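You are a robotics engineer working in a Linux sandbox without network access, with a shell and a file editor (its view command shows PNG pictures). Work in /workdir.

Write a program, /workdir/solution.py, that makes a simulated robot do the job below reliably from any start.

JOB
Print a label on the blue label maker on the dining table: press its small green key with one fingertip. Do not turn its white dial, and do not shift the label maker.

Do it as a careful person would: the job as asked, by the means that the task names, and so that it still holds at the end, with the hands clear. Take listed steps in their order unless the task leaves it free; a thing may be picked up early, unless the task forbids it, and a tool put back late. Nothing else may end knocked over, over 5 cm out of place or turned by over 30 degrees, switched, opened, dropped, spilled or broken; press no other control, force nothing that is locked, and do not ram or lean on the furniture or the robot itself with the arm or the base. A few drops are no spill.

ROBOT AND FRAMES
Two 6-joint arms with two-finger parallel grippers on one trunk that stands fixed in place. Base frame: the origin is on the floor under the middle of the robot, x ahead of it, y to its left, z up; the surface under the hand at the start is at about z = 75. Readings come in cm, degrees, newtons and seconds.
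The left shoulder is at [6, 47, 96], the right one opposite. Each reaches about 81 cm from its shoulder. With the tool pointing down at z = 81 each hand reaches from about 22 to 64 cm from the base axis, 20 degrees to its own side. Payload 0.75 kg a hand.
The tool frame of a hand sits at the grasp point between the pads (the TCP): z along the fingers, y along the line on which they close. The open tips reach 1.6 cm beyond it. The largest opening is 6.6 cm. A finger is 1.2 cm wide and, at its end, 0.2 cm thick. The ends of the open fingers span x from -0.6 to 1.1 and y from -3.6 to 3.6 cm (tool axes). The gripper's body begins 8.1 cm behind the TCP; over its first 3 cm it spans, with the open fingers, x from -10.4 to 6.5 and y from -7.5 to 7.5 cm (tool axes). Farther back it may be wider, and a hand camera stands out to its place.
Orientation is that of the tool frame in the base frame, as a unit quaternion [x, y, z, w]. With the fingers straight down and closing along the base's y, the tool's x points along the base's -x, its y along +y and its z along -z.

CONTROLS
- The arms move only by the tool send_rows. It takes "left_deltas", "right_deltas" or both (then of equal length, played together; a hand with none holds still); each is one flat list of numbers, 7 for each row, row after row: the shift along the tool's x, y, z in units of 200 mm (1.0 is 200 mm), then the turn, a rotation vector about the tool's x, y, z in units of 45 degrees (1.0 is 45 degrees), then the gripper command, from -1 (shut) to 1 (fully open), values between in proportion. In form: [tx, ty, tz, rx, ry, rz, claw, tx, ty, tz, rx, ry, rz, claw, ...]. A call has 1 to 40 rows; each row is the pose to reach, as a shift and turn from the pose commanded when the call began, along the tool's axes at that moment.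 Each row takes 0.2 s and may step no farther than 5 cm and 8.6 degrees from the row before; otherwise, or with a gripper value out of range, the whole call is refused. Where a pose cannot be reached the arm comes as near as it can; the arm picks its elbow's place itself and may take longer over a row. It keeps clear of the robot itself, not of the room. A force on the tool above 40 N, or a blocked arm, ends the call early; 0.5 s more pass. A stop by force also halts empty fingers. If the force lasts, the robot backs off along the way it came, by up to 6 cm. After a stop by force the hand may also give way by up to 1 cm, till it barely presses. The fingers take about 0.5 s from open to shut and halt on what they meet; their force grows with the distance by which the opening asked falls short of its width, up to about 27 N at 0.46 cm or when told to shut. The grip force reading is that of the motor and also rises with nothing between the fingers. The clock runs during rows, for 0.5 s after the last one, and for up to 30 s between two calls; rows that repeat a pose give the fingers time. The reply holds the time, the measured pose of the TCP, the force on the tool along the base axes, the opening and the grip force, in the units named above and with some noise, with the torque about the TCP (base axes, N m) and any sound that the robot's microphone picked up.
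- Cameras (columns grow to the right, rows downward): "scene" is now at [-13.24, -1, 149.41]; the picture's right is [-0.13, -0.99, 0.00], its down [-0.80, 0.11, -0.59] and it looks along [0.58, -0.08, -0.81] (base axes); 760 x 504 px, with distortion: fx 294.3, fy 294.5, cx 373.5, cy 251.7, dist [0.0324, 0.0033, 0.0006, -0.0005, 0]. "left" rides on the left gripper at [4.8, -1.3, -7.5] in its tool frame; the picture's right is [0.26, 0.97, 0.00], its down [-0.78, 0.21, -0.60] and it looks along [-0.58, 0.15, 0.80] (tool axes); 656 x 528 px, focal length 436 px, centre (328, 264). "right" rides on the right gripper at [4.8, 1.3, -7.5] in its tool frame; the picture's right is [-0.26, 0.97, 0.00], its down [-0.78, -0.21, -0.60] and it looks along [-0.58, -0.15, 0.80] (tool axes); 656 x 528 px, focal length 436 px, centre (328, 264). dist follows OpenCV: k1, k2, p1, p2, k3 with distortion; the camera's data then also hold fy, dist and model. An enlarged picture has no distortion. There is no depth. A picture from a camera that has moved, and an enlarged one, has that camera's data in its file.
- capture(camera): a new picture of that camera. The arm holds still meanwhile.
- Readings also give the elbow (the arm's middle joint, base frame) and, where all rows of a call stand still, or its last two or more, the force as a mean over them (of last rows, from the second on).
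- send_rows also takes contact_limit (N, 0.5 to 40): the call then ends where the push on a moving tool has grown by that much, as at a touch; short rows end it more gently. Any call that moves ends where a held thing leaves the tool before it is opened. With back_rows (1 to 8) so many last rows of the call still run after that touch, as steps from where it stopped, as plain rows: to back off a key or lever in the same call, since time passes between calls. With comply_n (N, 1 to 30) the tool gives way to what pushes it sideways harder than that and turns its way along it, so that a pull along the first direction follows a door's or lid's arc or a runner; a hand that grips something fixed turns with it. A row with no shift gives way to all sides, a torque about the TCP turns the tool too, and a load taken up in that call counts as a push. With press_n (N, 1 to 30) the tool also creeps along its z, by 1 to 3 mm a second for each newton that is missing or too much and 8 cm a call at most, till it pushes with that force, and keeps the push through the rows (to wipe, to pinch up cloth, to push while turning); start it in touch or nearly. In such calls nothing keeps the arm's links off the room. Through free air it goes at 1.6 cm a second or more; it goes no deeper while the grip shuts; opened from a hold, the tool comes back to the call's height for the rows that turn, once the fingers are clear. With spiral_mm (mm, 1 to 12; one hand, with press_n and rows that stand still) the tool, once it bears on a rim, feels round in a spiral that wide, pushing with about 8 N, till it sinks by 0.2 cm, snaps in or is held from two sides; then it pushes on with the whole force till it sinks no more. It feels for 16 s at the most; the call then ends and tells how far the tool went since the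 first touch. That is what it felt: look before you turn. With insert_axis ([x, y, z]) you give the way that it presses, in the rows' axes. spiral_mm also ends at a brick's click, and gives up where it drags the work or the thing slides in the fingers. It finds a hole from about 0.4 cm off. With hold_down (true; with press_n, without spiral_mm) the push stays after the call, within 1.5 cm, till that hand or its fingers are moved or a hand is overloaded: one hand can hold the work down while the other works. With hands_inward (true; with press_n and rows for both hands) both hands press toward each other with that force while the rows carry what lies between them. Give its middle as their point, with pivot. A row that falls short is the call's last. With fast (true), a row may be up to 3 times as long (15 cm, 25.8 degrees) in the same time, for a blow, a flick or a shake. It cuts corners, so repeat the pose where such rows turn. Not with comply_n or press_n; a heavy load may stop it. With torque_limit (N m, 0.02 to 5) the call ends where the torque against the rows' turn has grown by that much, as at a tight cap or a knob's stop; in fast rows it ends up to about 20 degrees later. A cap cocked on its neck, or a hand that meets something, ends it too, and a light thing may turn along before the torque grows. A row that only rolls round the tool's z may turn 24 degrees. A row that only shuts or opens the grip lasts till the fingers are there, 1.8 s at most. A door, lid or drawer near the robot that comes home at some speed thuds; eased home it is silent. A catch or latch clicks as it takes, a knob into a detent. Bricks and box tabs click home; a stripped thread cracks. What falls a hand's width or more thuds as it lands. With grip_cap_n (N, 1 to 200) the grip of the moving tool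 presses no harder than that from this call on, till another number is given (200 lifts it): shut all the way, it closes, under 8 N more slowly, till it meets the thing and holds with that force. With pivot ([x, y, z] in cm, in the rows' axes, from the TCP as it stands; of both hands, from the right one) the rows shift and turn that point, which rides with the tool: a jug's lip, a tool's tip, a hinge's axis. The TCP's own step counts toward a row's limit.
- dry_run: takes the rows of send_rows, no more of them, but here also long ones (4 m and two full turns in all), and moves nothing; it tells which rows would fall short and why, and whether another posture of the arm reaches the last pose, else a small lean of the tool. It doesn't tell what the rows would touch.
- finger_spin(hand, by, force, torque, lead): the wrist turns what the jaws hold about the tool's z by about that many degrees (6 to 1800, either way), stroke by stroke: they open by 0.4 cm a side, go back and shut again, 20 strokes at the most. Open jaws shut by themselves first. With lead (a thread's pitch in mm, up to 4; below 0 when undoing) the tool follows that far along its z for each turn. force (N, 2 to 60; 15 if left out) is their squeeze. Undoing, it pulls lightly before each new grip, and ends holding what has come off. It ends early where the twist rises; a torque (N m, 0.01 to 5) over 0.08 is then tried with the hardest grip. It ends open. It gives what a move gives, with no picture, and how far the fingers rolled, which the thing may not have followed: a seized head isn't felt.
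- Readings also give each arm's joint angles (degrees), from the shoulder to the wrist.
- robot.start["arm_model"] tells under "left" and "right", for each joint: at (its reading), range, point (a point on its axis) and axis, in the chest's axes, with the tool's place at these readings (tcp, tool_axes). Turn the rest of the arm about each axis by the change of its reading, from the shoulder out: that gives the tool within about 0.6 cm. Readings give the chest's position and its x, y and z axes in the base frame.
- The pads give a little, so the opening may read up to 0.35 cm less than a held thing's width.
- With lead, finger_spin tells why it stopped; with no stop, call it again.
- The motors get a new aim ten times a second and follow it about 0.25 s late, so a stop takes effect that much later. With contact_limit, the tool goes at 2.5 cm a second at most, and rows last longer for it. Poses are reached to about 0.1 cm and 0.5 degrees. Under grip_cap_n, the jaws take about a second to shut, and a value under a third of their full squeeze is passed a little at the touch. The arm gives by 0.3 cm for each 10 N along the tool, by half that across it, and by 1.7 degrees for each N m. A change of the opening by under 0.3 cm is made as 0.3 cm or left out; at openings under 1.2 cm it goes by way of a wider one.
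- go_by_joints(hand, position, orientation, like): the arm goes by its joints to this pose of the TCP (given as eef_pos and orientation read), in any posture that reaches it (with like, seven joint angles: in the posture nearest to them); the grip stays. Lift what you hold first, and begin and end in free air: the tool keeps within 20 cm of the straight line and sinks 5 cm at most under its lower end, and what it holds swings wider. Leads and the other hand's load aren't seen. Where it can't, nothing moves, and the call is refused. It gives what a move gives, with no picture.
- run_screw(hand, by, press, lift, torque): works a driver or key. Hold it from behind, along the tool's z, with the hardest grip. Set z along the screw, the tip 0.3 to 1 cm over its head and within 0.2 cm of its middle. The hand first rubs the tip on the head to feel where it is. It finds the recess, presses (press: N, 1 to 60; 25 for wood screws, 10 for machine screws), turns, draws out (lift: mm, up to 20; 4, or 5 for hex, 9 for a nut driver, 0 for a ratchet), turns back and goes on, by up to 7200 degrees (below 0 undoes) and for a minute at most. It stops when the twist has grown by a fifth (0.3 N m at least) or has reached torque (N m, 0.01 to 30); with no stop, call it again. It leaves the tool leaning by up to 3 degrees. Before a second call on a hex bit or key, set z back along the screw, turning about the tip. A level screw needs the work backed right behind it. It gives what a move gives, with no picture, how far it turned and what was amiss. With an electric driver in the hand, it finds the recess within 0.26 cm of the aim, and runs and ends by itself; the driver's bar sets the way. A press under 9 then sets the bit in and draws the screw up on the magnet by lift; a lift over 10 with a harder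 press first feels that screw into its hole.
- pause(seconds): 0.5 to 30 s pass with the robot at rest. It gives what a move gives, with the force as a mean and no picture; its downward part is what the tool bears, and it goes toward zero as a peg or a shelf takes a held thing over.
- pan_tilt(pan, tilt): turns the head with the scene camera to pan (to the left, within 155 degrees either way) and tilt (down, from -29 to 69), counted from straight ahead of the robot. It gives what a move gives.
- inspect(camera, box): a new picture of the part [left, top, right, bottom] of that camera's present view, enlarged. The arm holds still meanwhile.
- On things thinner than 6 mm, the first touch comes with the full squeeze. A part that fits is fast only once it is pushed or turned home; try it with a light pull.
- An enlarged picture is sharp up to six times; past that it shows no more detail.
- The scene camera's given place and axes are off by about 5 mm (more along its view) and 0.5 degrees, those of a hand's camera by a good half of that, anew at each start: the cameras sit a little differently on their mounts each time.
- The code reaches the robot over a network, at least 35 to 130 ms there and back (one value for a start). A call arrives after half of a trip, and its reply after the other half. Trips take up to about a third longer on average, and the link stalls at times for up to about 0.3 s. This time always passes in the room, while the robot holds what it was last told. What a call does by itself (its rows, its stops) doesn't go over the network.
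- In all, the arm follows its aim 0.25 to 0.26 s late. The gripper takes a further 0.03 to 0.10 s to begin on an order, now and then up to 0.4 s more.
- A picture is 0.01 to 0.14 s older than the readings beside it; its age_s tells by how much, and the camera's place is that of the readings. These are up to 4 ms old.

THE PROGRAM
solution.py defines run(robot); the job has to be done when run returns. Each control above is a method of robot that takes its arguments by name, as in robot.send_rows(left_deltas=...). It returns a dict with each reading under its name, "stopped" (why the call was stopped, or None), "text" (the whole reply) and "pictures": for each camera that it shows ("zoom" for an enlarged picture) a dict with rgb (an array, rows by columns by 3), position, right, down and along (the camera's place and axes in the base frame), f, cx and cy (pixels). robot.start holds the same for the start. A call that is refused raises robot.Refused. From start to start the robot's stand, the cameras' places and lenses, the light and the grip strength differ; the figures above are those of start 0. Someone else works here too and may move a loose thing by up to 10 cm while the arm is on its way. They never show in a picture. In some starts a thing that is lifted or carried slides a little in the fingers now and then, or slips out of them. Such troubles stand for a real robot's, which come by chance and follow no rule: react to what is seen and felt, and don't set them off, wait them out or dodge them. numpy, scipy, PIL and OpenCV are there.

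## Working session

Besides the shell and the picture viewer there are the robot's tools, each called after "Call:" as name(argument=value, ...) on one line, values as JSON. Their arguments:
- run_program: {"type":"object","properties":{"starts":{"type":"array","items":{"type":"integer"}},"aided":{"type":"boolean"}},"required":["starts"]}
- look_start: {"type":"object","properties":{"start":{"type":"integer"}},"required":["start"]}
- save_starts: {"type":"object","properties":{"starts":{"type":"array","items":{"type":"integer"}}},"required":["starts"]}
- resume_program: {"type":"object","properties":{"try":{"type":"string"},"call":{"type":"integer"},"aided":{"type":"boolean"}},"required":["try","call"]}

Start 0 reads:
clock: 0.0
left_eef_pos: [37.63, 18.25, 98.78]
left_orientation: [0.0, 1.0, 0.004, -0.004]
left_force: [-0.3, -0.2, -0.9]
left_ft_torque: [-0.04, -0.05, 0.0]
left_finger_gap: 6.6
left_grip_force: 0.1
left_joint angles: [42.2, 14.7, 0.0, 84.5, 0.1, 81.5, 42.2]
left_elbow: [15.88, 38.01, 123.5]
right_eef_pos: [33.8, -10.61, 100.17]
right_orientation: [0.0, 1.0, -0.006, -0.004]
right_force: [0.5, 0.4, -0.7]
right_ft_torque: [0.04, -0.01, -0.03]
right_finger_gap: 6.6
right_grip_force: 0.1
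right_joint angles: [52.7, 20.6, 0.0, 73.0, 0.0, 87.3, 52.6]
right_elbow: [15.81, -34.22, 122.01]
chest position: [0.01, -0.01, 96.0]
chest axes: [[1.0, 0.0, 0.0], [0.0, 1.0, 0.0], [0.0, 0.0, 1.0]]
head pan, tilt: [-7.7, 53.9]
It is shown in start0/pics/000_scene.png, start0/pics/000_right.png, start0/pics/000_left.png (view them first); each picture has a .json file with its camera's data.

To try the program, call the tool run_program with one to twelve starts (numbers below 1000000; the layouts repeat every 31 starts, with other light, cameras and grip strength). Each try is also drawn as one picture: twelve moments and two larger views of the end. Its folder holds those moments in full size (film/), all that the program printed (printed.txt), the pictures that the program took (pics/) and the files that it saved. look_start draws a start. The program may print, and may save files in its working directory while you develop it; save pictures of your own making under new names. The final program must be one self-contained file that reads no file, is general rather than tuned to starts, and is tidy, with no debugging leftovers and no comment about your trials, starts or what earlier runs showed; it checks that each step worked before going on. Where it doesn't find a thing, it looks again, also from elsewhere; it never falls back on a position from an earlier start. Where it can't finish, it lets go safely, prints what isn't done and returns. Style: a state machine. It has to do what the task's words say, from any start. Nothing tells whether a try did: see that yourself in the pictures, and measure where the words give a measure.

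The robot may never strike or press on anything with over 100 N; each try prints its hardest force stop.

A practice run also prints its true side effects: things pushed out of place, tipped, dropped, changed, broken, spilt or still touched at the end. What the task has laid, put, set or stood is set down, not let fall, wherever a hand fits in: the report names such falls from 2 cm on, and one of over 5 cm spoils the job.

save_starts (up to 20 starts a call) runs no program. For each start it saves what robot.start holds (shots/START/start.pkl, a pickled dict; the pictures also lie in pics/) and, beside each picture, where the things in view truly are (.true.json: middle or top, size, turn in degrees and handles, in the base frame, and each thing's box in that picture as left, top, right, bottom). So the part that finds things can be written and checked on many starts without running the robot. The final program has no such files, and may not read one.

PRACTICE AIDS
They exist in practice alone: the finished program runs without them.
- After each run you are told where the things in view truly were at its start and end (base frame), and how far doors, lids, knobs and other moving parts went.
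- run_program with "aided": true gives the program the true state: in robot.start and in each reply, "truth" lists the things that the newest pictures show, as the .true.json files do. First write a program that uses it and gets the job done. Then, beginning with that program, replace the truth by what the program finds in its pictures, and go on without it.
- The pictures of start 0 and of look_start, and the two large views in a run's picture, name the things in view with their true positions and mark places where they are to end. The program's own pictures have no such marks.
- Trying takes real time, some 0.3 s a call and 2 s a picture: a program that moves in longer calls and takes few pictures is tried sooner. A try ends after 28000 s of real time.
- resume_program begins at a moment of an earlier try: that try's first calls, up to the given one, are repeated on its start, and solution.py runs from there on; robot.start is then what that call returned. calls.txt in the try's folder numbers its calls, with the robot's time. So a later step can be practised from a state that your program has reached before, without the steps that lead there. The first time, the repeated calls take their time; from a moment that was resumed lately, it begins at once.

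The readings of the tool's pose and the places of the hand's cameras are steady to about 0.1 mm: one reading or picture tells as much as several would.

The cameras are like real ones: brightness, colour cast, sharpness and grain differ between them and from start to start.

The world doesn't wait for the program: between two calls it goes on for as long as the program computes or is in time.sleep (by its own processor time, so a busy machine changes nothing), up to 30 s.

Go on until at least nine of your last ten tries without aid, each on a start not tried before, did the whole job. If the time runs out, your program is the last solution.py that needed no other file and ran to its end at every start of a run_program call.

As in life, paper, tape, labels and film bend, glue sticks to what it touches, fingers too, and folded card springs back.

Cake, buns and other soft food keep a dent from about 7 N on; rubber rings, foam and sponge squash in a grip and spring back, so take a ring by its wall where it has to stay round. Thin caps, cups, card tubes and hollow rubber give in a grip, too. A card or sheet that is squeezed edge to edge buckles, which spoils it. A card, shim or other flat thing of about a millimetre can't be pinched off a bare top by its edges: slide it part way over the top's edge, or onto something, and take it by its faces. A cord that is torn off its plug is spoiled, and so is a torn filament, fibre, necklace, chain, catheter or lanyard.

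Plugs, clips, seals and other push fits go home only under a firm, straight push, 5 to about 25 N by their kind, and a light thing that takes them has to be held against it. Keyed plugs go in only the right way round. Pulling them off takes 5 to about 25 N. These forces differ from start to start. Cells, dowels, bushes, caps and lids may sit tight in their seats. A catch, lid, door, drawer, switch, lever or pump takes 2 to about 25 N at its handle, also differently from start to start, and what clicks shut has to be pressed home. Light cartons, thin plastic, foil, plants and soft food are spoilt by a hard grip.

```bash
cd /workdir; ls -laR . | head -50; cat start0/pics/*.json
```

```text
.:
total 16
drwxr-xr-x  4 agent agent 4096 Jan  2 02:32 .
drwxr-xr-x 22 root  root  4096 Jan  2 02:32 ..
drwxr-xr-x  2 agent agent 4096 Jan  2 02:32 pics
drwxr-xr-x  3 agent agent 4096 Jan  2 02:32 start0

./pics:
total 8
drwxr-xr-x 2 agent agent 4096 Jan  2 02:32 .
drwxr-xr-x 4 agent agent 4096 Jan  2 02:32 ..

./start0:
total 12
drwxr-xr-x 3 agent agent 4096 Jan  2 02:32 .
drwxr-xr-x 4 agent agent 4096 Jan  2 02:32 ..
drwxr-xr-x 2 agent agent 4096 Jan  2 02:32 pics

./start0/pics:
total 1476
drwxr-xr-x 2 agent agent   4096 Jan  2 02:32 .
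drwxr-xr-x 3 agent agent   4096 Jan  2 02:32 ..
-rw-r--r-- 1 agent agent    193 Jan  1  1970 000_left.json
-rw-r--r-- 1 agent agent 496708 Jan  1  1970 000_left.png
-rw-r--r-- 1 agent agent    195 Jan  1  1970 000_right.json
-rw-r--r-- 1 agent agent 447387 Jan  1  1970 000_right.png
-rw-r--r-- 1 agent agent    273 Jan  1  1970 000_scene.json
-rw-r--r-- 1 agent agent 539919 Jan  1  1970 000_scene.png
{"position": [32.87, 16.85, 106.39], "right": [-0.2541, 0.9671, 0.0084], "down": [0.7814, 0.2002, 0.5911], "along": [0.57, 0.1568, -0.8066], "f": 435.8, "cx": 328.0, "cy": 264.0, "age_s": 0.05}{"position": [29.18, -9.37, 107.63], "right": [0.258, 0.9661, -0.0135], "down": [0.7808, -0.2002, 0.5918], "along": [0.569, -0.1633, -0.806], "f": 435.8, "cx": 328.0, "cy": 264.0, "age_s": 0.043}{"position": [-13.24, -1.0, 149.41], "right": [-0.1335, -0.991, 0.0], "down": [-0.8009, 0.1079, -0.589], "along": [0.5837, -0.0786, -0.8081], "f": 294.3, "cx": 373.5, "cy": 251.7, "fy": 294.5, "dist": [0.0324, 0.0033, 0.0006, -0.0005, 0], "model": "radial", "age_s": 0.042}
```

View /workdir/start0/pics/000_scene.png

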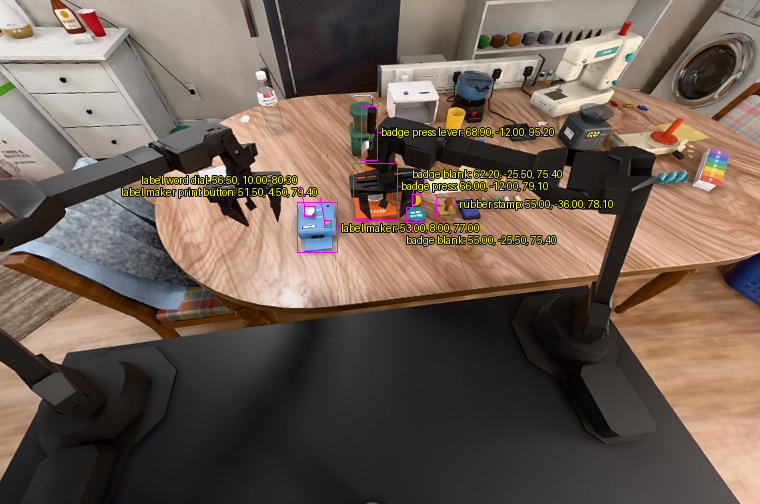

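View /workdir/start0/pics/000_right.png

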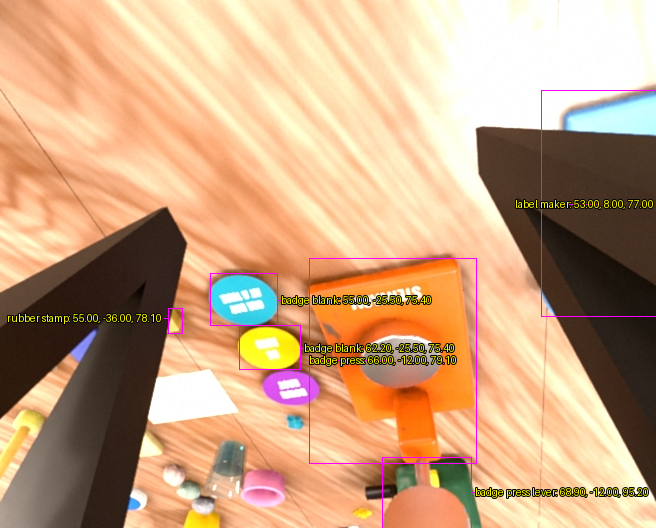

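View /workdir/start0/pics/000_left.png

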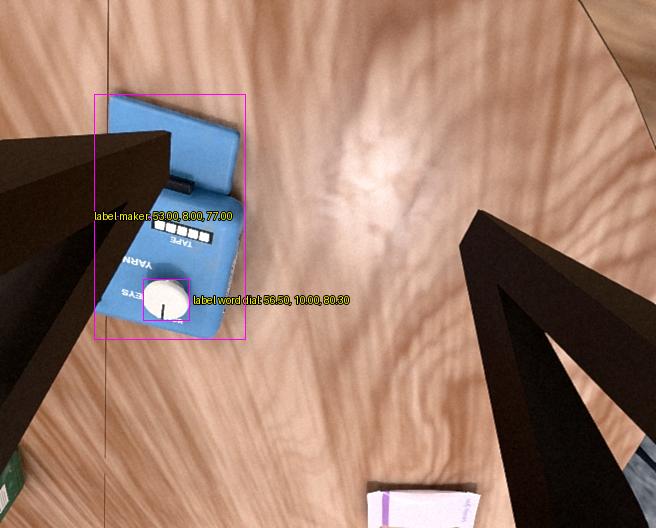

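Call:
save_starts(starts=[0,1,2,3,4,5,6,7,8,9,10,11,12,13,14,15,16,17,18,19])

```text
shots/0: start.pkl, pics/000_scene.true.json, pics/000_right.true.json, pics/000_left.true.json
shots/1: start.pkl, pics/000_scene.true.json, pics/000_right.true.json, pics/000_left.true.json
shots/2: start.pkl, pics/000_scene.true.json, pics/000_right.true.json, pics/000_left.true.json
shots/3: start.pkl, pics/000_scene.true.json, pics/000_right.true.json, pics/000_left.true.json
shots/4: start.pkl, pics/000_scene.true.json, pics/000_right.true.json, pics/000_left.true.json
shots/5: start.pkl, pics/000_scene.true.json, pics/000_right.true.json, pics/000_left.true.json
shots/6: start.pkl, pics/000_scene.true.json, pics/000_right.true.json, pics/000_left.true.json
shots/7: start.pkl, pics/000_scene.true.json, pics/000_right.true.json, pics/000_left.true.json
shots/8: start.pkl, pics/000_scene.true.json, pics/000_right.true.json, pics/000_left.true.json
shots/9: start.pkl, pics/000_scene.true.json, pics/000_right.true.json, pics/000_left.true.json
shots/10: start.pkl, pics/000_scene.true.json, pics/000_right.true.json, pics/000_left.true.json
shots/11: start.pkl, pics/000_scene.true.json, pics/000_right.true.json, pics/000_left.true.json
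shots/12: start.pkl, pics/000_scene.true.json, pics/000_right.true.json, pics/000_left.true.json
shots/13: start.pkl, pics/000_scene.true.json, pics/000_right.true.json, pics/000_left.true.json
shots/14: start.pkl, pics/000_scene.true.json, pics/000_right.true.json, pics/000_left.true.json
shots/15: start.pkl, pics/000_scene.true.json, pics/000_right.true.json, pics/000_left.true.json
shots/16: start.pkl, pics/000_scene.true.json, pics/000_right.true.json, pics/000_left.true.json
shots/17: start.pkl, pics/000_scene.true.json, pics/000_right.true.json, pics/000_left.true.json
shots/18: start.pkl, pics/000_scene.true.json, pics/000_right.true.json, pics/000_left.true.json
shots/19: start.pkl, pics/000_scene.true.json, pics/000_right.true.json, pics/000_left.true.json
```

```bash
cd /workdir; ls -R shots | head -40; cat shots/0/pics/*scene.true.json; python -c "
import pickle
d=pickle.load(open('shots/0/start.pkl','rb'))
for k,v in d.items():
    if k!='pictures': print(k,':',v)
print({k:{a:(b if a!='rgb' else b.shape) for a,b in v.items()} for k,v in d['pictures'].items()})
"; nproc; python -c "import cv2,scipy,numpy;print(cv2.__version__,scipy.__version__,numpy.__version__)"
```

```text
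shots:
0
1
10
11
12
13
14
15
16
17
18
19
2
3
4
5
6
7
8
9

shots/0:
pics
start.pkl

shots/0/pics:
000_left.json
000_left.png
000_left.true.json
000_right.json
000_right.png
000_right.true.json
000_scene.json
000_scene.png
000_scene.true.json

shots/1:
pics
start.pkl
{"time_s": 0.0, "things": [{"name": "label maker print button", "centre": [51.5, 4.5, 79.4], "moves": "slides", "axis": [0.0, 0.0, -1.0], "now": -0.0, "shut_open": [0.0, 0.3], "box": [324, 220, 331, 227]}, {"name": "label word dial", "centre": [56.5, 10.0, 80.3], "handles": [[56.5, 10.0, 80.6]], "moves": "turns", "axis": [0.0, 0.0, -1.0], "pivot": [56.5, 10.0, 79.0], "now": 0.0, "shut_open": [0.0, 120.0], "box": [304, 206, 315, 216]}, {"name": "label maker", "centre": [53.0, 8.0, 77.0], "size": [12.0, 18.0, 4.0], "yaw": -90.0, "tilt": 0, "foot_top_z": [75.0, 79.0], "box": [297, 202, 337, 252]}, {"name": "badge press lever", "centre": [68.9, -12.0, 95.2], "moves": "turns", "axis": [0.0, -1.0, 0.0], "pivot": [73.5, -12.0, 84.1], "now": -0.0, "shut_open": [0.0, 78.0], "box": [361, 106, 377, 160]}, {"name": "badge blank", "centre": [55.0, -25.5, 75.4], "size": [6.0, 6.0, 0.8], "yaw": -90.0, "tilt": 0, "foot_top_z": [75.0, 75.8], "box": [406, 207, 425, 222]}, {"name": "badge press", "centre": [66.0, -12.0, 79.1], "size": [14.0, 22.0, 8.2], "yaw": -90.0, "tilt": 0, "foot_top_z": [75.0, 83.2], "box": [353, 163, 397, 220]}, {"name": "rubber stamp", "centre": [55.0, -36.0, 78.1], "size": [5.6, 3.6, 6.2], "yaw": -90.0, "tilt": 0, "foot_top_z": [75.0, 81.2], "box": [436, 197, 455, 217]}, {"name": "badge blank", "centre": [62.2, -25.5, 75.4], "size": [6.0, 6.0, 0.8], "yaw": -90.0, "tilt": 0, "foot_top_z": [75.0, 75.8], "box": [412, 194, 421, 207]}]}stopped : None
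text : clock: 0.0
left_eef_pos: [37.63, 18.25, 98.78]
left_orientation: [0.0, 1.0, 0.004, -0.004]
left_force: [-0.3, -0.2, -0.9]
left_ft_torque: [-0.04, -0.05, 0.0]
left_finger_gap: 6.6
left_grip_force: 0.1
left_joint angles: [42.2, 14.7, 0.0, 84.5, 0.1, 81.5, 42.2]
left_elbow: [15.88, 38.01, 123.5]
right_eef_pos: [33.8, -10.61, 100.17]
right_orientation: [0.0, 1.0, -0.006, -0.004]
right_force: [0.5, 0.4, -0.7]
right_ft_torque: [0.04, -0.01, -0.03]
right_finger_gap: 6.6
right_grip_force: 0.1
right_joint angles: [52.7, 20.6, 0.0, 73.0, 0.0, 87.3, 52.6]
right_elbow: [15.81, -34.22, 122.01]
chest position: [0.01, -0.01, 96.0]
chest axes: [[1.0, 0.0, 0.0], [0.0, 1.0, 0.0], [0.0, 0.0, 1.0]]
head pan, tilt: [-7.7, 53.9]
clock : 0.0
left_eef_pos : [37.63, 18.25, 98.78]
left_orientation : [0.0, 1.0, 0.004, -0.004]
left_force : [-0.3, -0.2, -0.9]
left_ft_torque : [-0.04, -0.05, 0.0]
left_finger_gap : 6.6
left_grip_force : 0.1
left_joint angles : [42.2, 14.7, 0.0, 84.5, 0.1, 81.5, 42.2]
left_elbow : [15.88, 38.01, 123.5]
right_eef_pos : [33.8, -10.61, 100.17]
right_orientation : [0.0, 1.0, -0.006, -0.004]
right_force : [0.5, 0.4, -0.7]
right_ft_torque : [0.04, -0.01, -0.03]
right_finger_gap : 6.6
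right_grip_force : 0.1
right_joint angles : [52.7, 20.6, 0.0, 73.0, 0.0, 87.3, 52.6]
right_elbow : [15.81, -34.22, 122.01]
chest position : [0.01, -0.01, 96.0]
chest axes : [[1.0, 0.0, 0.0], [0.0, 1.0, 0.0], [0.0, 0.0, 1.0]]
head pan, tilt : [-7.7, 53.9]
arm_model : {'left': {'at': [42.24, 14.65, 0.0, 84.49, 0.08, 81.48, 42.22], 'range': [[-175.0, 175.0], [-104.0, 70.0], [0.0, 0.0], [2.0, 178.0], [-175.0, 175.0], [-105.0, 126.0], [-175.0, 175.0]], 'point': [[6.0, 47.0, -4.81], [6.0, 47.0, 0.0], [6.0, 47.0, 0.0], [15.88, 38.02, 27.52], [30.5, 24.75, 24.34], [37.81, 18.11, 22.75], [37.71, 18.18, 12.28]], 'axis': [[0.0, 0.0, -1.0], [0.6723, 0.7403, 0.0], [0.0, 0.0, 0.0], [0.6723, 0.7403, 0.0], [-0.7309, 0.6638, 0.1588], [0.6721, 0.7404, -0.0014], [0.009, -0.0062, 0.9999]], 'slides': [False, False, False, False, False, False, False], 'tcp': [37.64, 18.24, 2.78], 'tool_axes': [[-1.0, -0.0005, 0.0082], [-0.0005, 1.0, 0.0062], [-0.0082, 0.0062, -0.9999]]}, 'right': {'at': [52.65, 20.6, 0.0, 72.95, 0.01, 87.29, 52.59], 'range': [[-175.0, 175.0], [-104.0, 70.0], [0.0, 0.0], [2.0, 178.0], [-175.0, 175.0], [-105.0, 126.0], [-175.0, 175.0]], 'point': [[6.0, -47.0, -4.8], [6.0, -47.0, 0.0], [6.0, -47.0, 0.0], [15.79, -34.18, 25.99], [27.9, -18.31, 24.75], [33.95, -10.37, 24.13], [33.86, -10.5, 13.65]], 'axis': [[0.0, 0.0, 1.0], [-0.795, 0.6066, 0.0], [0.0, 0.0, 0.0], [-0.795, 0.6066, 0.0], [0.6055, 0.7934, -0.062], [-0.795, 0.6067, 0.0001], [-0.0091, -0.0117, -0.9999]], 'slides': [False, False, False, False, False, False, False], 'tcp': [33.78, -10.61, 4.15], 'tool_axes': [[-1.0, -0.0003, 0.0083], [-0.0004, 0.9999, -0.0117], [-0.0083, -0.0117, -0.9999]]}}
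{'scene': {'position': array([-13.24,  -1.  , 149.41]), 'right': array([-0.1335, -0.991 ,  0.    ]), 'down': array([-0.8009,  0.1079, -0.589 ]), 'along': array([ 0.5837, -0.0786, -0.8081]), 'f': 294.3, 'cx': 373.5, 'cy': 251.7, 'fy': 294.5, 'dist': array([ 0.0324,  0.0033,  0.0006, -0.0005,  0.    ]), 'model': 'radial', 'age_s': 0.042, 'rgb': (504, 760, 3)}, 'right': {'position': array([ 29.18,  -9.37, 107.63]), 'right': array([ 0.258 ,  0.9661, -0.0135]), 'down': array([ 0.7808, -0.2002,  0.5918]), 'along': array([ 0.569 , -0.1633, -0.806 ]), 'f': 435.8, 'cx': 328.0, 'cy': 264.0, 'age_s': 0.043, 'rgb': (528, 656, 3)}, 'left': {'position': array([ 32.87,  16.85, 106.39]), 'right': array([-0.2541,  0.9671,  0.0084]), 'down': array([0.7814, 0.2002, 0.5911]), 'along': array([ 0.57  ,  0.1568, -0.8066]), 'f': 435.8, 'cx': 328.0, 'cy': 264.0, 'age_s': 0.05, 'rgb': (528, 656, 3)}}
2
4.12.0 1.16.1 2.3.5
```

Call:
save_starts(starts=[20,21,22,23,24,25,26,27,28,29,30,31,32,33,34,35,36,37,38,39])

```text
shots/20: start.pkl, pics/000_scene.true.json, pics/000_right.true.json, pics/000_left.true.json
shots/21: start.pkl, pics/000_scene.true.json, pics/000_right.true.json, pics/000_left.true.json
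shots/22: start.pkl, pics/000_scene.true.json, pics/000_right.true.json, pics/000_left.true.json
shots/23: start.pkl, pics/000_scene.true.json, pics/000_right.true.json, pics/000_left.true.json
shots/24: start.pkl, pics/000_scene.true.json, pics/000_right.true.json, pics/000_left.true.json
shots/25: start.pkl, pics/000_scene.true.json, pics/000_right.true.json, pics/000_left.true.json
shots/26: start.pkl, pics/000_scene.true.json, pics/000_right.true.json, pics/000_left.true.json
shots/27: start.pkl, pics/000_scene.true.json, pics/000_right.true.json, pics/000_left.true.json
shots/28: start.pkl, pics/000_scene.true.json, pics/000_right.true.json, pics/000_left.true.json
shots/29: start.pkl, pics/000_scene.true.json, pics/000_right.true.json, pics/000_left.true.json
shots/30: start.pkl, pics/000_scene.true.json, pics/000_right.true.json, pics/000_left.true.json
shots/31: start.pkl, pics/000_scene.true.json, pics/000_right.true.json, pics/000_left.true.json
shots/32: start.pkl, pics/000_scene.true.json, pics/000_right.true.json, pics/000_left.true.json
shots/33: start.pkl, pics/000_scene.true.json, pics/000_right.true.json, pics/000_left.true.json
shots/34: start.pkl, pics/000_scene.true.json, pics/000_right.true.json, pics/000_left.true.json
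shots/35: start.pkl, pics/000_scene.true.json, pics/000_right.true.json, pics/000_left.true.json
shots/36: start.pkl, pics/000_scene.true.json, pics/000_right.true.json, pics/000_left.true.json
shots/37: start.pkl, pics/000_scene.true.json, pics/000_right.true.json, pics/000_left.true.json
shots/38: start.pkl, pics/000_scene.true.json, pics/000_right.true.json, pics/000_left.true.json
shots/39: start.pkl, pics/000_scene.true.json, pics/000_right.true.json, pics/000_left.true.json
```

```bash
cd /workdir; cat > summ.py <<'E'
import json,pickle,glob,numpy as np
for s in sorted(int(p.split('/')[1]) for p in glob.glob('shots/*')):
    d=pickle.load(open(f'shots/{s}/start.pkl','rb'))
    T={}
    for c in ['scene','left','right']:
        for t in json.load(open(f'shots/{s}/pics/000_{c}.true.json'))['things']:
            T.setdefault(t['name'],t)
    lm=T.get('label maker',{});b=T.get('label maker print button',{});dl=T.get('label word dial',{})
    print(s,'LM',lm.get('centre'),lm.get('size'),lm.get('yaw'),'B',b.get('centre'),b.get('shut_open'),'D',dl.get('centre'),dl.get('now'),'L',d['left_eef_pos'],'R',d['right_eef_pos'],d['head pan, tilt'],'lever',T.get('badge press lever',{}).get('centre'), [k for k in T if not k.startswith(('label','badge','rubber'))])
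E
python summ.py
```

```text
0 LM [53.0, 8.0, 77.0] [12.0, 18.0, 4.0] -90.0 B [51.5, 4.5, 79.4] [0.0, 0.3] D [56.5, 10.0, 80.3] 0.0 L [37.63, 18.25, 98.78] R [33.8, -10.61, 100.17] [-7.7, 53.9] lever [68.9, -12.0, 95.2] []
1 LM [58.0, 13.0, 77.0] [12.0, 18.0, 4.0] -90.0 B [56.5, 9.5, 79.4] [0.0, 0.3] D [61.5, 15.0, 80.3] 0.0 L [44.92, 31.81, 94.67] R [33.5, -11.51, 100.53] [-4.9, 37.7] lever [73.9, -7.0, 95.2] []
2 LM [53.0, 3.0, 77.0] [12.0, 18.0, 4.0] -90.0 B [51.5, -0.5, 79.4] [0.0, 0.3] D [56.5, 5.0, 80.3] 0.0 L [33.48, 11.59, 101.89] R [39.07, -14.84, 97.0] [-12.7, 45.8] lever [68.9, -17.0, 95.2] ['ink pad']
3 LM [58.0, 8.0, 77.0] [12.0, 18.0, 4.0] -90.0 B [56.5, 4.5, 79.4] [0.0, 0.3] D [61.5, 10.0, 80.3] 0.0 L [37.38, 18.75, 95.01] R [39.82, -12.6, 94.44] [15.9, 33.4] lever [73.9, -12.0, 95.2] ['ink pad']
4 LM [53.0, 8.0, 77.0] [12.0, 18.0, 4.0] -90.0 B [51.5, 4.5, 79.4] [0.0, 0.3] D [56.5, 10.0, 80.3] 0.0 L [43.35, 28.09, 101.14] R [32.39, -14.37, 103.3] [-14.4, 37.4] lever [68.9, -12.0, 95.2] []
5 LM [58.0, 13.0, 77.0] [12.0, 18.0, 4.0] -90.0 B [56.5, 9.5, 79.4] [0.0, 0.3] D [61.5, 15.0, 80.3] 0.0 L [40.01, 21.22, 94.74] R [33.94, -10.02, 97.09] [-6.2, 33.6] lever [73.9, -7.0, 95.2] ['ink pad']
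6 LM [53.0, 3.0, 77.0] [12.0, 18.0, 4.0] -90.0 B [51.5, -0.5, 79.4] [0.0, 0.3] D [56.5, 5.0, 80.3] 0.0 L [32.08, 15.11, 101.36] R [41.87, -20.21, 93.15] [10.5, 44.0] lever [68.9, -17.0, 95.2] ['ink pad', 'greeting card', 'paper offcut', 'rechargeable battery']
7 LM [58.0, 8.0, 77.0] [12.0, 18.0, 4.0] -90.0 B [56.5, 4.5, 79.4] [0.0, 0.3] D [61.5, 10.0, 80.3] 0.0 L [40.42, 22.8, 101.37] R [33.66, -10.84, 98.11] [-14.8, 56.5] lever [73.9, -12.0, 95.2] []
8 LM [53.0, 8.0, 77.0] [12.0, 18.0, 4.0] -90.0 B [51.5, 4.5, 79.4] [0.0, 0.3] D [56.5, 10.0, 80.3] 0.0 L [45.28, 28.84, 93.04] R [39.41, -13.72, 96.36] [-14.9, 36.1] lever [68.9, -12.0, 95.2] ['ink pad', 'greeting card']
9 LM [58.0, 13.0, 77.0] [12.0, 18.0, 4.0] -90.0 B [56.5, 9.5, 79.4] [0.0, 0.3] D [61.5, 15.0, 80.3] 0.0 L [37.11, 19.26, 100.22] R [33.53, -11.3, 100.65] [16.7, 39.3] lever [73.9, -7.0, 95.2] []
10 LM [53.0, 3.0, 77.0] [12.0, 18.0, 4.0] -90.0 B [51.5, -0.5, 79.4] [0.0, 0.3] D [56.5, 5.0, 80.3] 0.0 L [32.64, 13.72, 99.34] R [39.77, -21.72, 93.62] [4.0, 38.7] lever [68.9, -17.0, 95.2] ['ink pad', 'greeting card', 'rechargeable battery', 'paper offcut']
11 LM [58.0, 8.0, 77.0] [12.0, 18.0, 4.0] -90.0 B [56.5, 4.5, 79.4] [0.0, 0.3] D [61.5, 10.0, 80.3] 0.0 L [35.34, 22.46, 100.91] R [40.44, -10.36, 93.35] [21.7, 45.7] lever [73.9, -12.0, 95.2] ['ink pad']
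12 LM [53.0, 8.0, 77.0] [12.0, 18.0, 4.0] -90.0 B [51.5, 4.5, 79.4] [0.0, 0.3] D [56.5, 10.0, 80.3] 0.0 L [31.66, 15.95, 102.64] R [38.43, -16.46, 97.42] [5.3, 41.1] lever [68.9, -12.0, 95.2] ['ink pad']
13 LM [58.0, 13.0, 77.0] [12.0, 18.0, 4.0] -90.0 B [56.5, 9.5, 79.4] [0.0, 0.3] D [61.5, 15.0, 80.3] 0.0 L [38.52, 26.12, 101.22] R [33.45, -11.54, 99.99] [-4.5, 48.2] lever [73.9, -7.0, 95.2] ['ink pad']
14 LM [53.0, 3.0, 77.0] [12.0, 18.0, 4.0] -90.0 B [51.5, -0.5, 79.4] [0.0, 0.3] D [56.5, 5.0, 80.3] 0.0 L [37.41, 18.7, 99.74] R [33.23, -12.18, 99.87] [4.0, 38.1] lever [68.9, -17.0, 95.2] []
15 LM [58.0, 8.0, 77.0] [12.0, 18.0, 4.0] -90.0 B [56.5, 4.5, 79.4] [0.0, 0.3] D [61.5, 10.0, 80.3] 0.0 L [42.54, 27.2, 98.55] R [34.19, -8.97, 97.93] [-3.5, 49.6] lever [73.9, -12.0, 95.2] []
16 LM [53.0, 8.0, 77.0] [12.0, 18.0, 4.0] -90.0 B [51.5, 4.5, 79.4] [0.0, 0.3] D [56.5, 10.0, 80.3] 0.0 L [38.28, 16.76, 95.05] R [32.98, -12.72, 98.49] [16.6, 43.7] lever [68.9, -12.0, 95.2] ['ink pad']
17 LM [58.0, 13.0, 77.0] [12.0, 18.0, 4.0] -90.0 B [56.5, 9.5, 79.4] [0.0, 0.3] D [61.5, 15.0, 80.3] 0.0 L [37.0, 19.44, 96.43] R [34.98, -4.97, 96.27] [6.8, 55.7] lever [73.9, -7.0, 95.2] []
18 LM [53.0, 3.0, 77.0] [12.0, 18.0, 4.0] -90.0 B [51.5, -0.5, 79.4] [0.0, 0.3] D [56.5, 5.0, 80.3] 0.0 L [32.56, 14.01, 102.23] R [36.99, -19.47, 96.19] [3.8, 49.4] lever [68.9, -17.0, 95.2] ['ink pad']
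19 LM [58.0, 8.0, 77.0] [12.0, 18.0, 4.0] -90.0 B [56.5, 4.5, 79.4] [0.0, 0.3] D [61.5, 10.0, 80.3] 0.0 L [35.09, 22.86, 100.95] R [34.43, -8.07, 99.61] [-14.6, 37.7] lever [73.9, -12.0, 95.2] []
20 LM [53.0, 8.0, 77.0] [12.0, 18.0, 4.0] -90.0 B [51.5, 4.5, 79.4] [0.0, 0.3] D [56.5, 10.0, 80.3] 0.0 L [43.51, 24.69, 95.74] R [33.05, -12.64, 100.46] [-15.8, 35.4] lever [68.9, -12.0, 95.2] []
21 LM [58.0, 13.0, 77.0] [12.0, 18.0, 4.0] -90.0 B [56.5, 9.5, 79.4] [0.0, 0.3] D [61.5, 15.0, 80.3] 0.0 L [37.81, 25.71, 102.17] R [39.46, -13.61, 96.1] [-1.1, 49.9] lever [73.9, -7.0, 95.2] ['ink pad', 'rechargeable battery']
22 LM [53.0, 3.0, 77.0] [12.0, 18.0, 4.0] -90.0 B [51.5, -0.5, 79.4] [0.0, 0.3] D [56.5, 5.0, 80.3] 0.0 L [37.46, 18.69, 101.96] R [32.47, -14.24, 100.4] [-10.8, 49.5] lever [68.9, -17.0, 95.2] []
23 LM [58.0, 8.0, 77.0] [12.0, 18.0, 4.0] -90.0 B [56.5, 4.5, 79.4] [0.0, 0.3] D [61.5, 10.0, 80.3] 0.0 L [32.66, 13.7, 99.94] R [34.19, -9.16, 101.51] [15.2, 48.8] lever [73.9, -12.0, 95.2] []
24 LM [58.0, 13.0, 77.0] [12.0, 18.0, 4.0] -90.0 B [56.5, 9.5, 79.4] [0.0, 0.3] D [61.5, 15.0, 80.3] 0.0 L [39.38, 29.33, 101.44] R [28.17, -6.58, 95.0] [-12.6, 47.7] lever None []
25 LM [53.0, 3.0, 77.0] [12.0, 18.0, 4.0] -90.0 B [51.5, -0.5, 79.4] [0.0, 0.3] D [56.5, 5.0, 80.3] 0.0 L [32.41, 14.41, 101.84] R [38.75, -15.7, 93.79] [1.4, 54.0] lever [68.9, -17.0, 95.2] ['ink pad']
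26 LM [58.0, 8.0, 77.0] [12.0, 18.0, 4.0] -90.0 B [56.5, 4.5, 79.4] [0.0, 0.3] D [61.5, 10.0, 80.3] 0.0 L [32.6, 13.76, 100.7] R [32.38, -14.15, 99.77] [-3.6, 34.4] lever [73.9, -12.0, 95.2] []
27 LM [53.0, 3.0, 77.0] [12.0, 18.0, 4.0] -90.0 B [51.5, -0.5, 79.4] [0.0, 0.3] D [56.5, 5.0, 80.3] 0.0 L [33.78, 10.57, 102.4] R [37.71, -17.94, 94.97] [-21.7, 41.2] lever [68.9, -17.0, 95.2] ['ink pad']
28 LM [58.0, 8.0, 77.0] [12.0, 18.0, 4.0] -90.0 B [56.5, 4.5, 79.4] [0.0, 0.3] D [61.5, 10.0, 80.3] 0.0 L [36.76, 19.87, 102.87] R [32.27, -14.55, 100.03] [-14.8, 33.8] lever [73.9, -12.0, 95.2] []
29 LM [58.0, 8.0, 77.0] [12.0, 18.0, 4.0] -90.0 B [56.5, 4.5, 79.4] [0.0, 0.3] D [61.5, 10.0, 80.3] 0.0 L [37.39, 18.59, 95.88] R [32.82, -13.33, 102.7] [25.3, 53.2] lever [73.9, -12.0, 95.2] []
30 LM [58.0, 8.0, 77.0] [12.0, 18.0, 4.0] -90.0 B [56.5, 4.5, 79.4] [0.0, 0.3] D [61.5, 10.0, 80.3] 0.0 L [32.65, 13.76, 100.41] R [38.24, -16.98, 93.65] [9.4, 50.1] lever [73.9, -12.0, 95.2] ['ink pad']
31 LM [53.0, 8.0, 77.0] [12.0, 18.0, 4.0] -90.0 B [51.5, 4.5, 79.4] [0.0, 0.3] D [56.5, 10.0, 80.3] 0.0 L [36.21, 20.97, 100.59] R [33.37, -11.81, 99.96] [13.0, 53.7] lever [68.9, -12.0, 95.2] []
32 LM [58.0, 13.0, 77.0] [12.0, 18.0, 4.0] -90.0 B [56.5, 9.5, 79.4] [0.0, 0.3] D [61.5, 15.0, 80.3] 0.0 L [36.86, 19.82, 98.17] R [34.17, -9.28, 102.16] [13.9, 37.6] lever [73.9, -7.0, 95.2] []
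33 LM [53.0, 3.0, 77.0] [12.0, 18.0, 4.0] -90.0 B [51.5, -0.5, 79.4] [0.0, 0.3] D [56.5, 5.0, 80.3] 0.0 L [39.82, 12.75, 97.25] R [38.84, -15.42, 94.21] [17.5, 40.7] lever [68.9, -17.0, 95.2] ['ink pad']
34 LM [58.0, 8.0, 77.0] [12.0, 18.0, 4.0] -90.0 B [56.5, 4.5, 79.4] [0.0, 0.3] D [61.5, 10.0, 80.3] 0.0 L [37.68, 18.23, 100.84] R [32.59, -13.87, 99.54] [3.6, 41.5] lever [73.9, -12.0, 95.2] []
35 LM [53.0, 8.0, 77.0] [12.0, 18.0, 4.0] -90.0 B [51.5, 4.5, 79.4] [0.0, 0.3] D [56.5, 10.0, 80.3] 0.0 L [45.49, 23.64, 94.93] R [33.23, -12.17, 102.09] [13.6, 51.5] lever [68.9, -12.0, 95.2] []
36 LM [58.0, 13.0, 77.0] [12.0, 18.0, 4.0] -90.0 B [56.5, 9.5, 79.4] [0.0, 0.3] D [61.5, 15.0, 80.3] 0.0 L [43.43, 29.2, 96.57] R [28.52, -5.15, 94.62] [-1.7, 56.5] lever None []
37 LM [53.0, 3.0, 77.0] [12.0, 18.0, 4.0] -90.0 B [51.5, -0.5, 79.4] [0.0, 0.3] D [56.5, 5.0, 80.3] 0.0 L [33.36, 12.03, 102.57] R [38.99, -15.0, 93.38] [-1.9, 51.1] lever [68.9, -17.0, 95.2] ['ink pad']
38 LM [58.0, 8.0, 77.0] [12.0, 18.0, 4.0] -90.0 B [56.5, 4.5, 79.4] [0.0, 0.3] D [61.5, 10.0, 80.3] 0.0 L [39.48, 20.46, 94.32] R [40.5, -9.99, 92.36] [-13.6, 32.2] lever [73.9, -12.0, 95.2] ['ink pad']
39 LM [53.0, 8.0, 77.0] [12.0, 18.0, 4.0] -90.0 B [51.5, 4.5, 79.4] [0.0, 0.3] D [56.5, 10.0, 80.3] 0.0 L [38.18, 24.42, 95.06] R [33.94, -10.1, 102.51] [4.6, 50.4] lever [68.9, -12.0, 95.2] []
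```

```bash
cd /workdir; cat > mont.py <<'E'
import json,pickle,glob,numpy as np,cv2
tiles=[]
for s in range(40):
    d=pickle.load(open(f'shots/{s}/start.pkl','rb'))
    im=d['pictures']['scene']['rgb']
    T={t['name']:t for t in json.load(open(f'shots/{s}/pics/000_scene.true.json'))['things']}
    if 'label maker' not in T: print(s,'none'); tiles.append(np.zeros((240,240,3),np.uint8)); continue
    b=T['label maker']['box'];cx=(b[0]+b[2])//2;cy=(b[1]+b[3])//2
    p=cv2.copyMakeBorder(im,60,60,60,60,0)[cy+20:cy+100,cx+20:cx+100]
    p=cv2.resize(p,(240,240),interpolation=cv2.INTER_CUBIC);cv2.putText(p,str(s),(3,18),0,.6,(255,255,0),2)
    tiles.append(p)
M=np.vstack([np.hstack(tiles[i*8:i*8+8]) for i in range(5)])
cv2.imwrite('m_scene.png',M[...,::-1])
tiles=[]
for s in range(12):
    d=pickle.load(open(f'shots/{s}/start.pkl','rb'))
    tiles.append(cv2.resize(d['pictures']['left']['rgb'],(492,396),interpolation=cv2.INTER_AREA))
M=np.vstack([np.hstack(tiles[i*4:i*4+4]) for i in range(3)])
cv2.imwrite('m_left.png',M[...,::-1])
tiles=[]
for s in range(1,10):
    d=pickle.load(open(f'shots/{s}/start.pkl','rb'))
    tiles.append(cv2.resize(d['pictures']['scene']['rgb'],(640,424),interpolation=cv2.INTER_AREA))
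M=np.vstack([np.hstack(tiles[i*3:i*3+3]) for i in range(3)])
cv2.imwrite('m_full.png',M[...,::-1])
E
python mont.py
```

```text
(no output)
```

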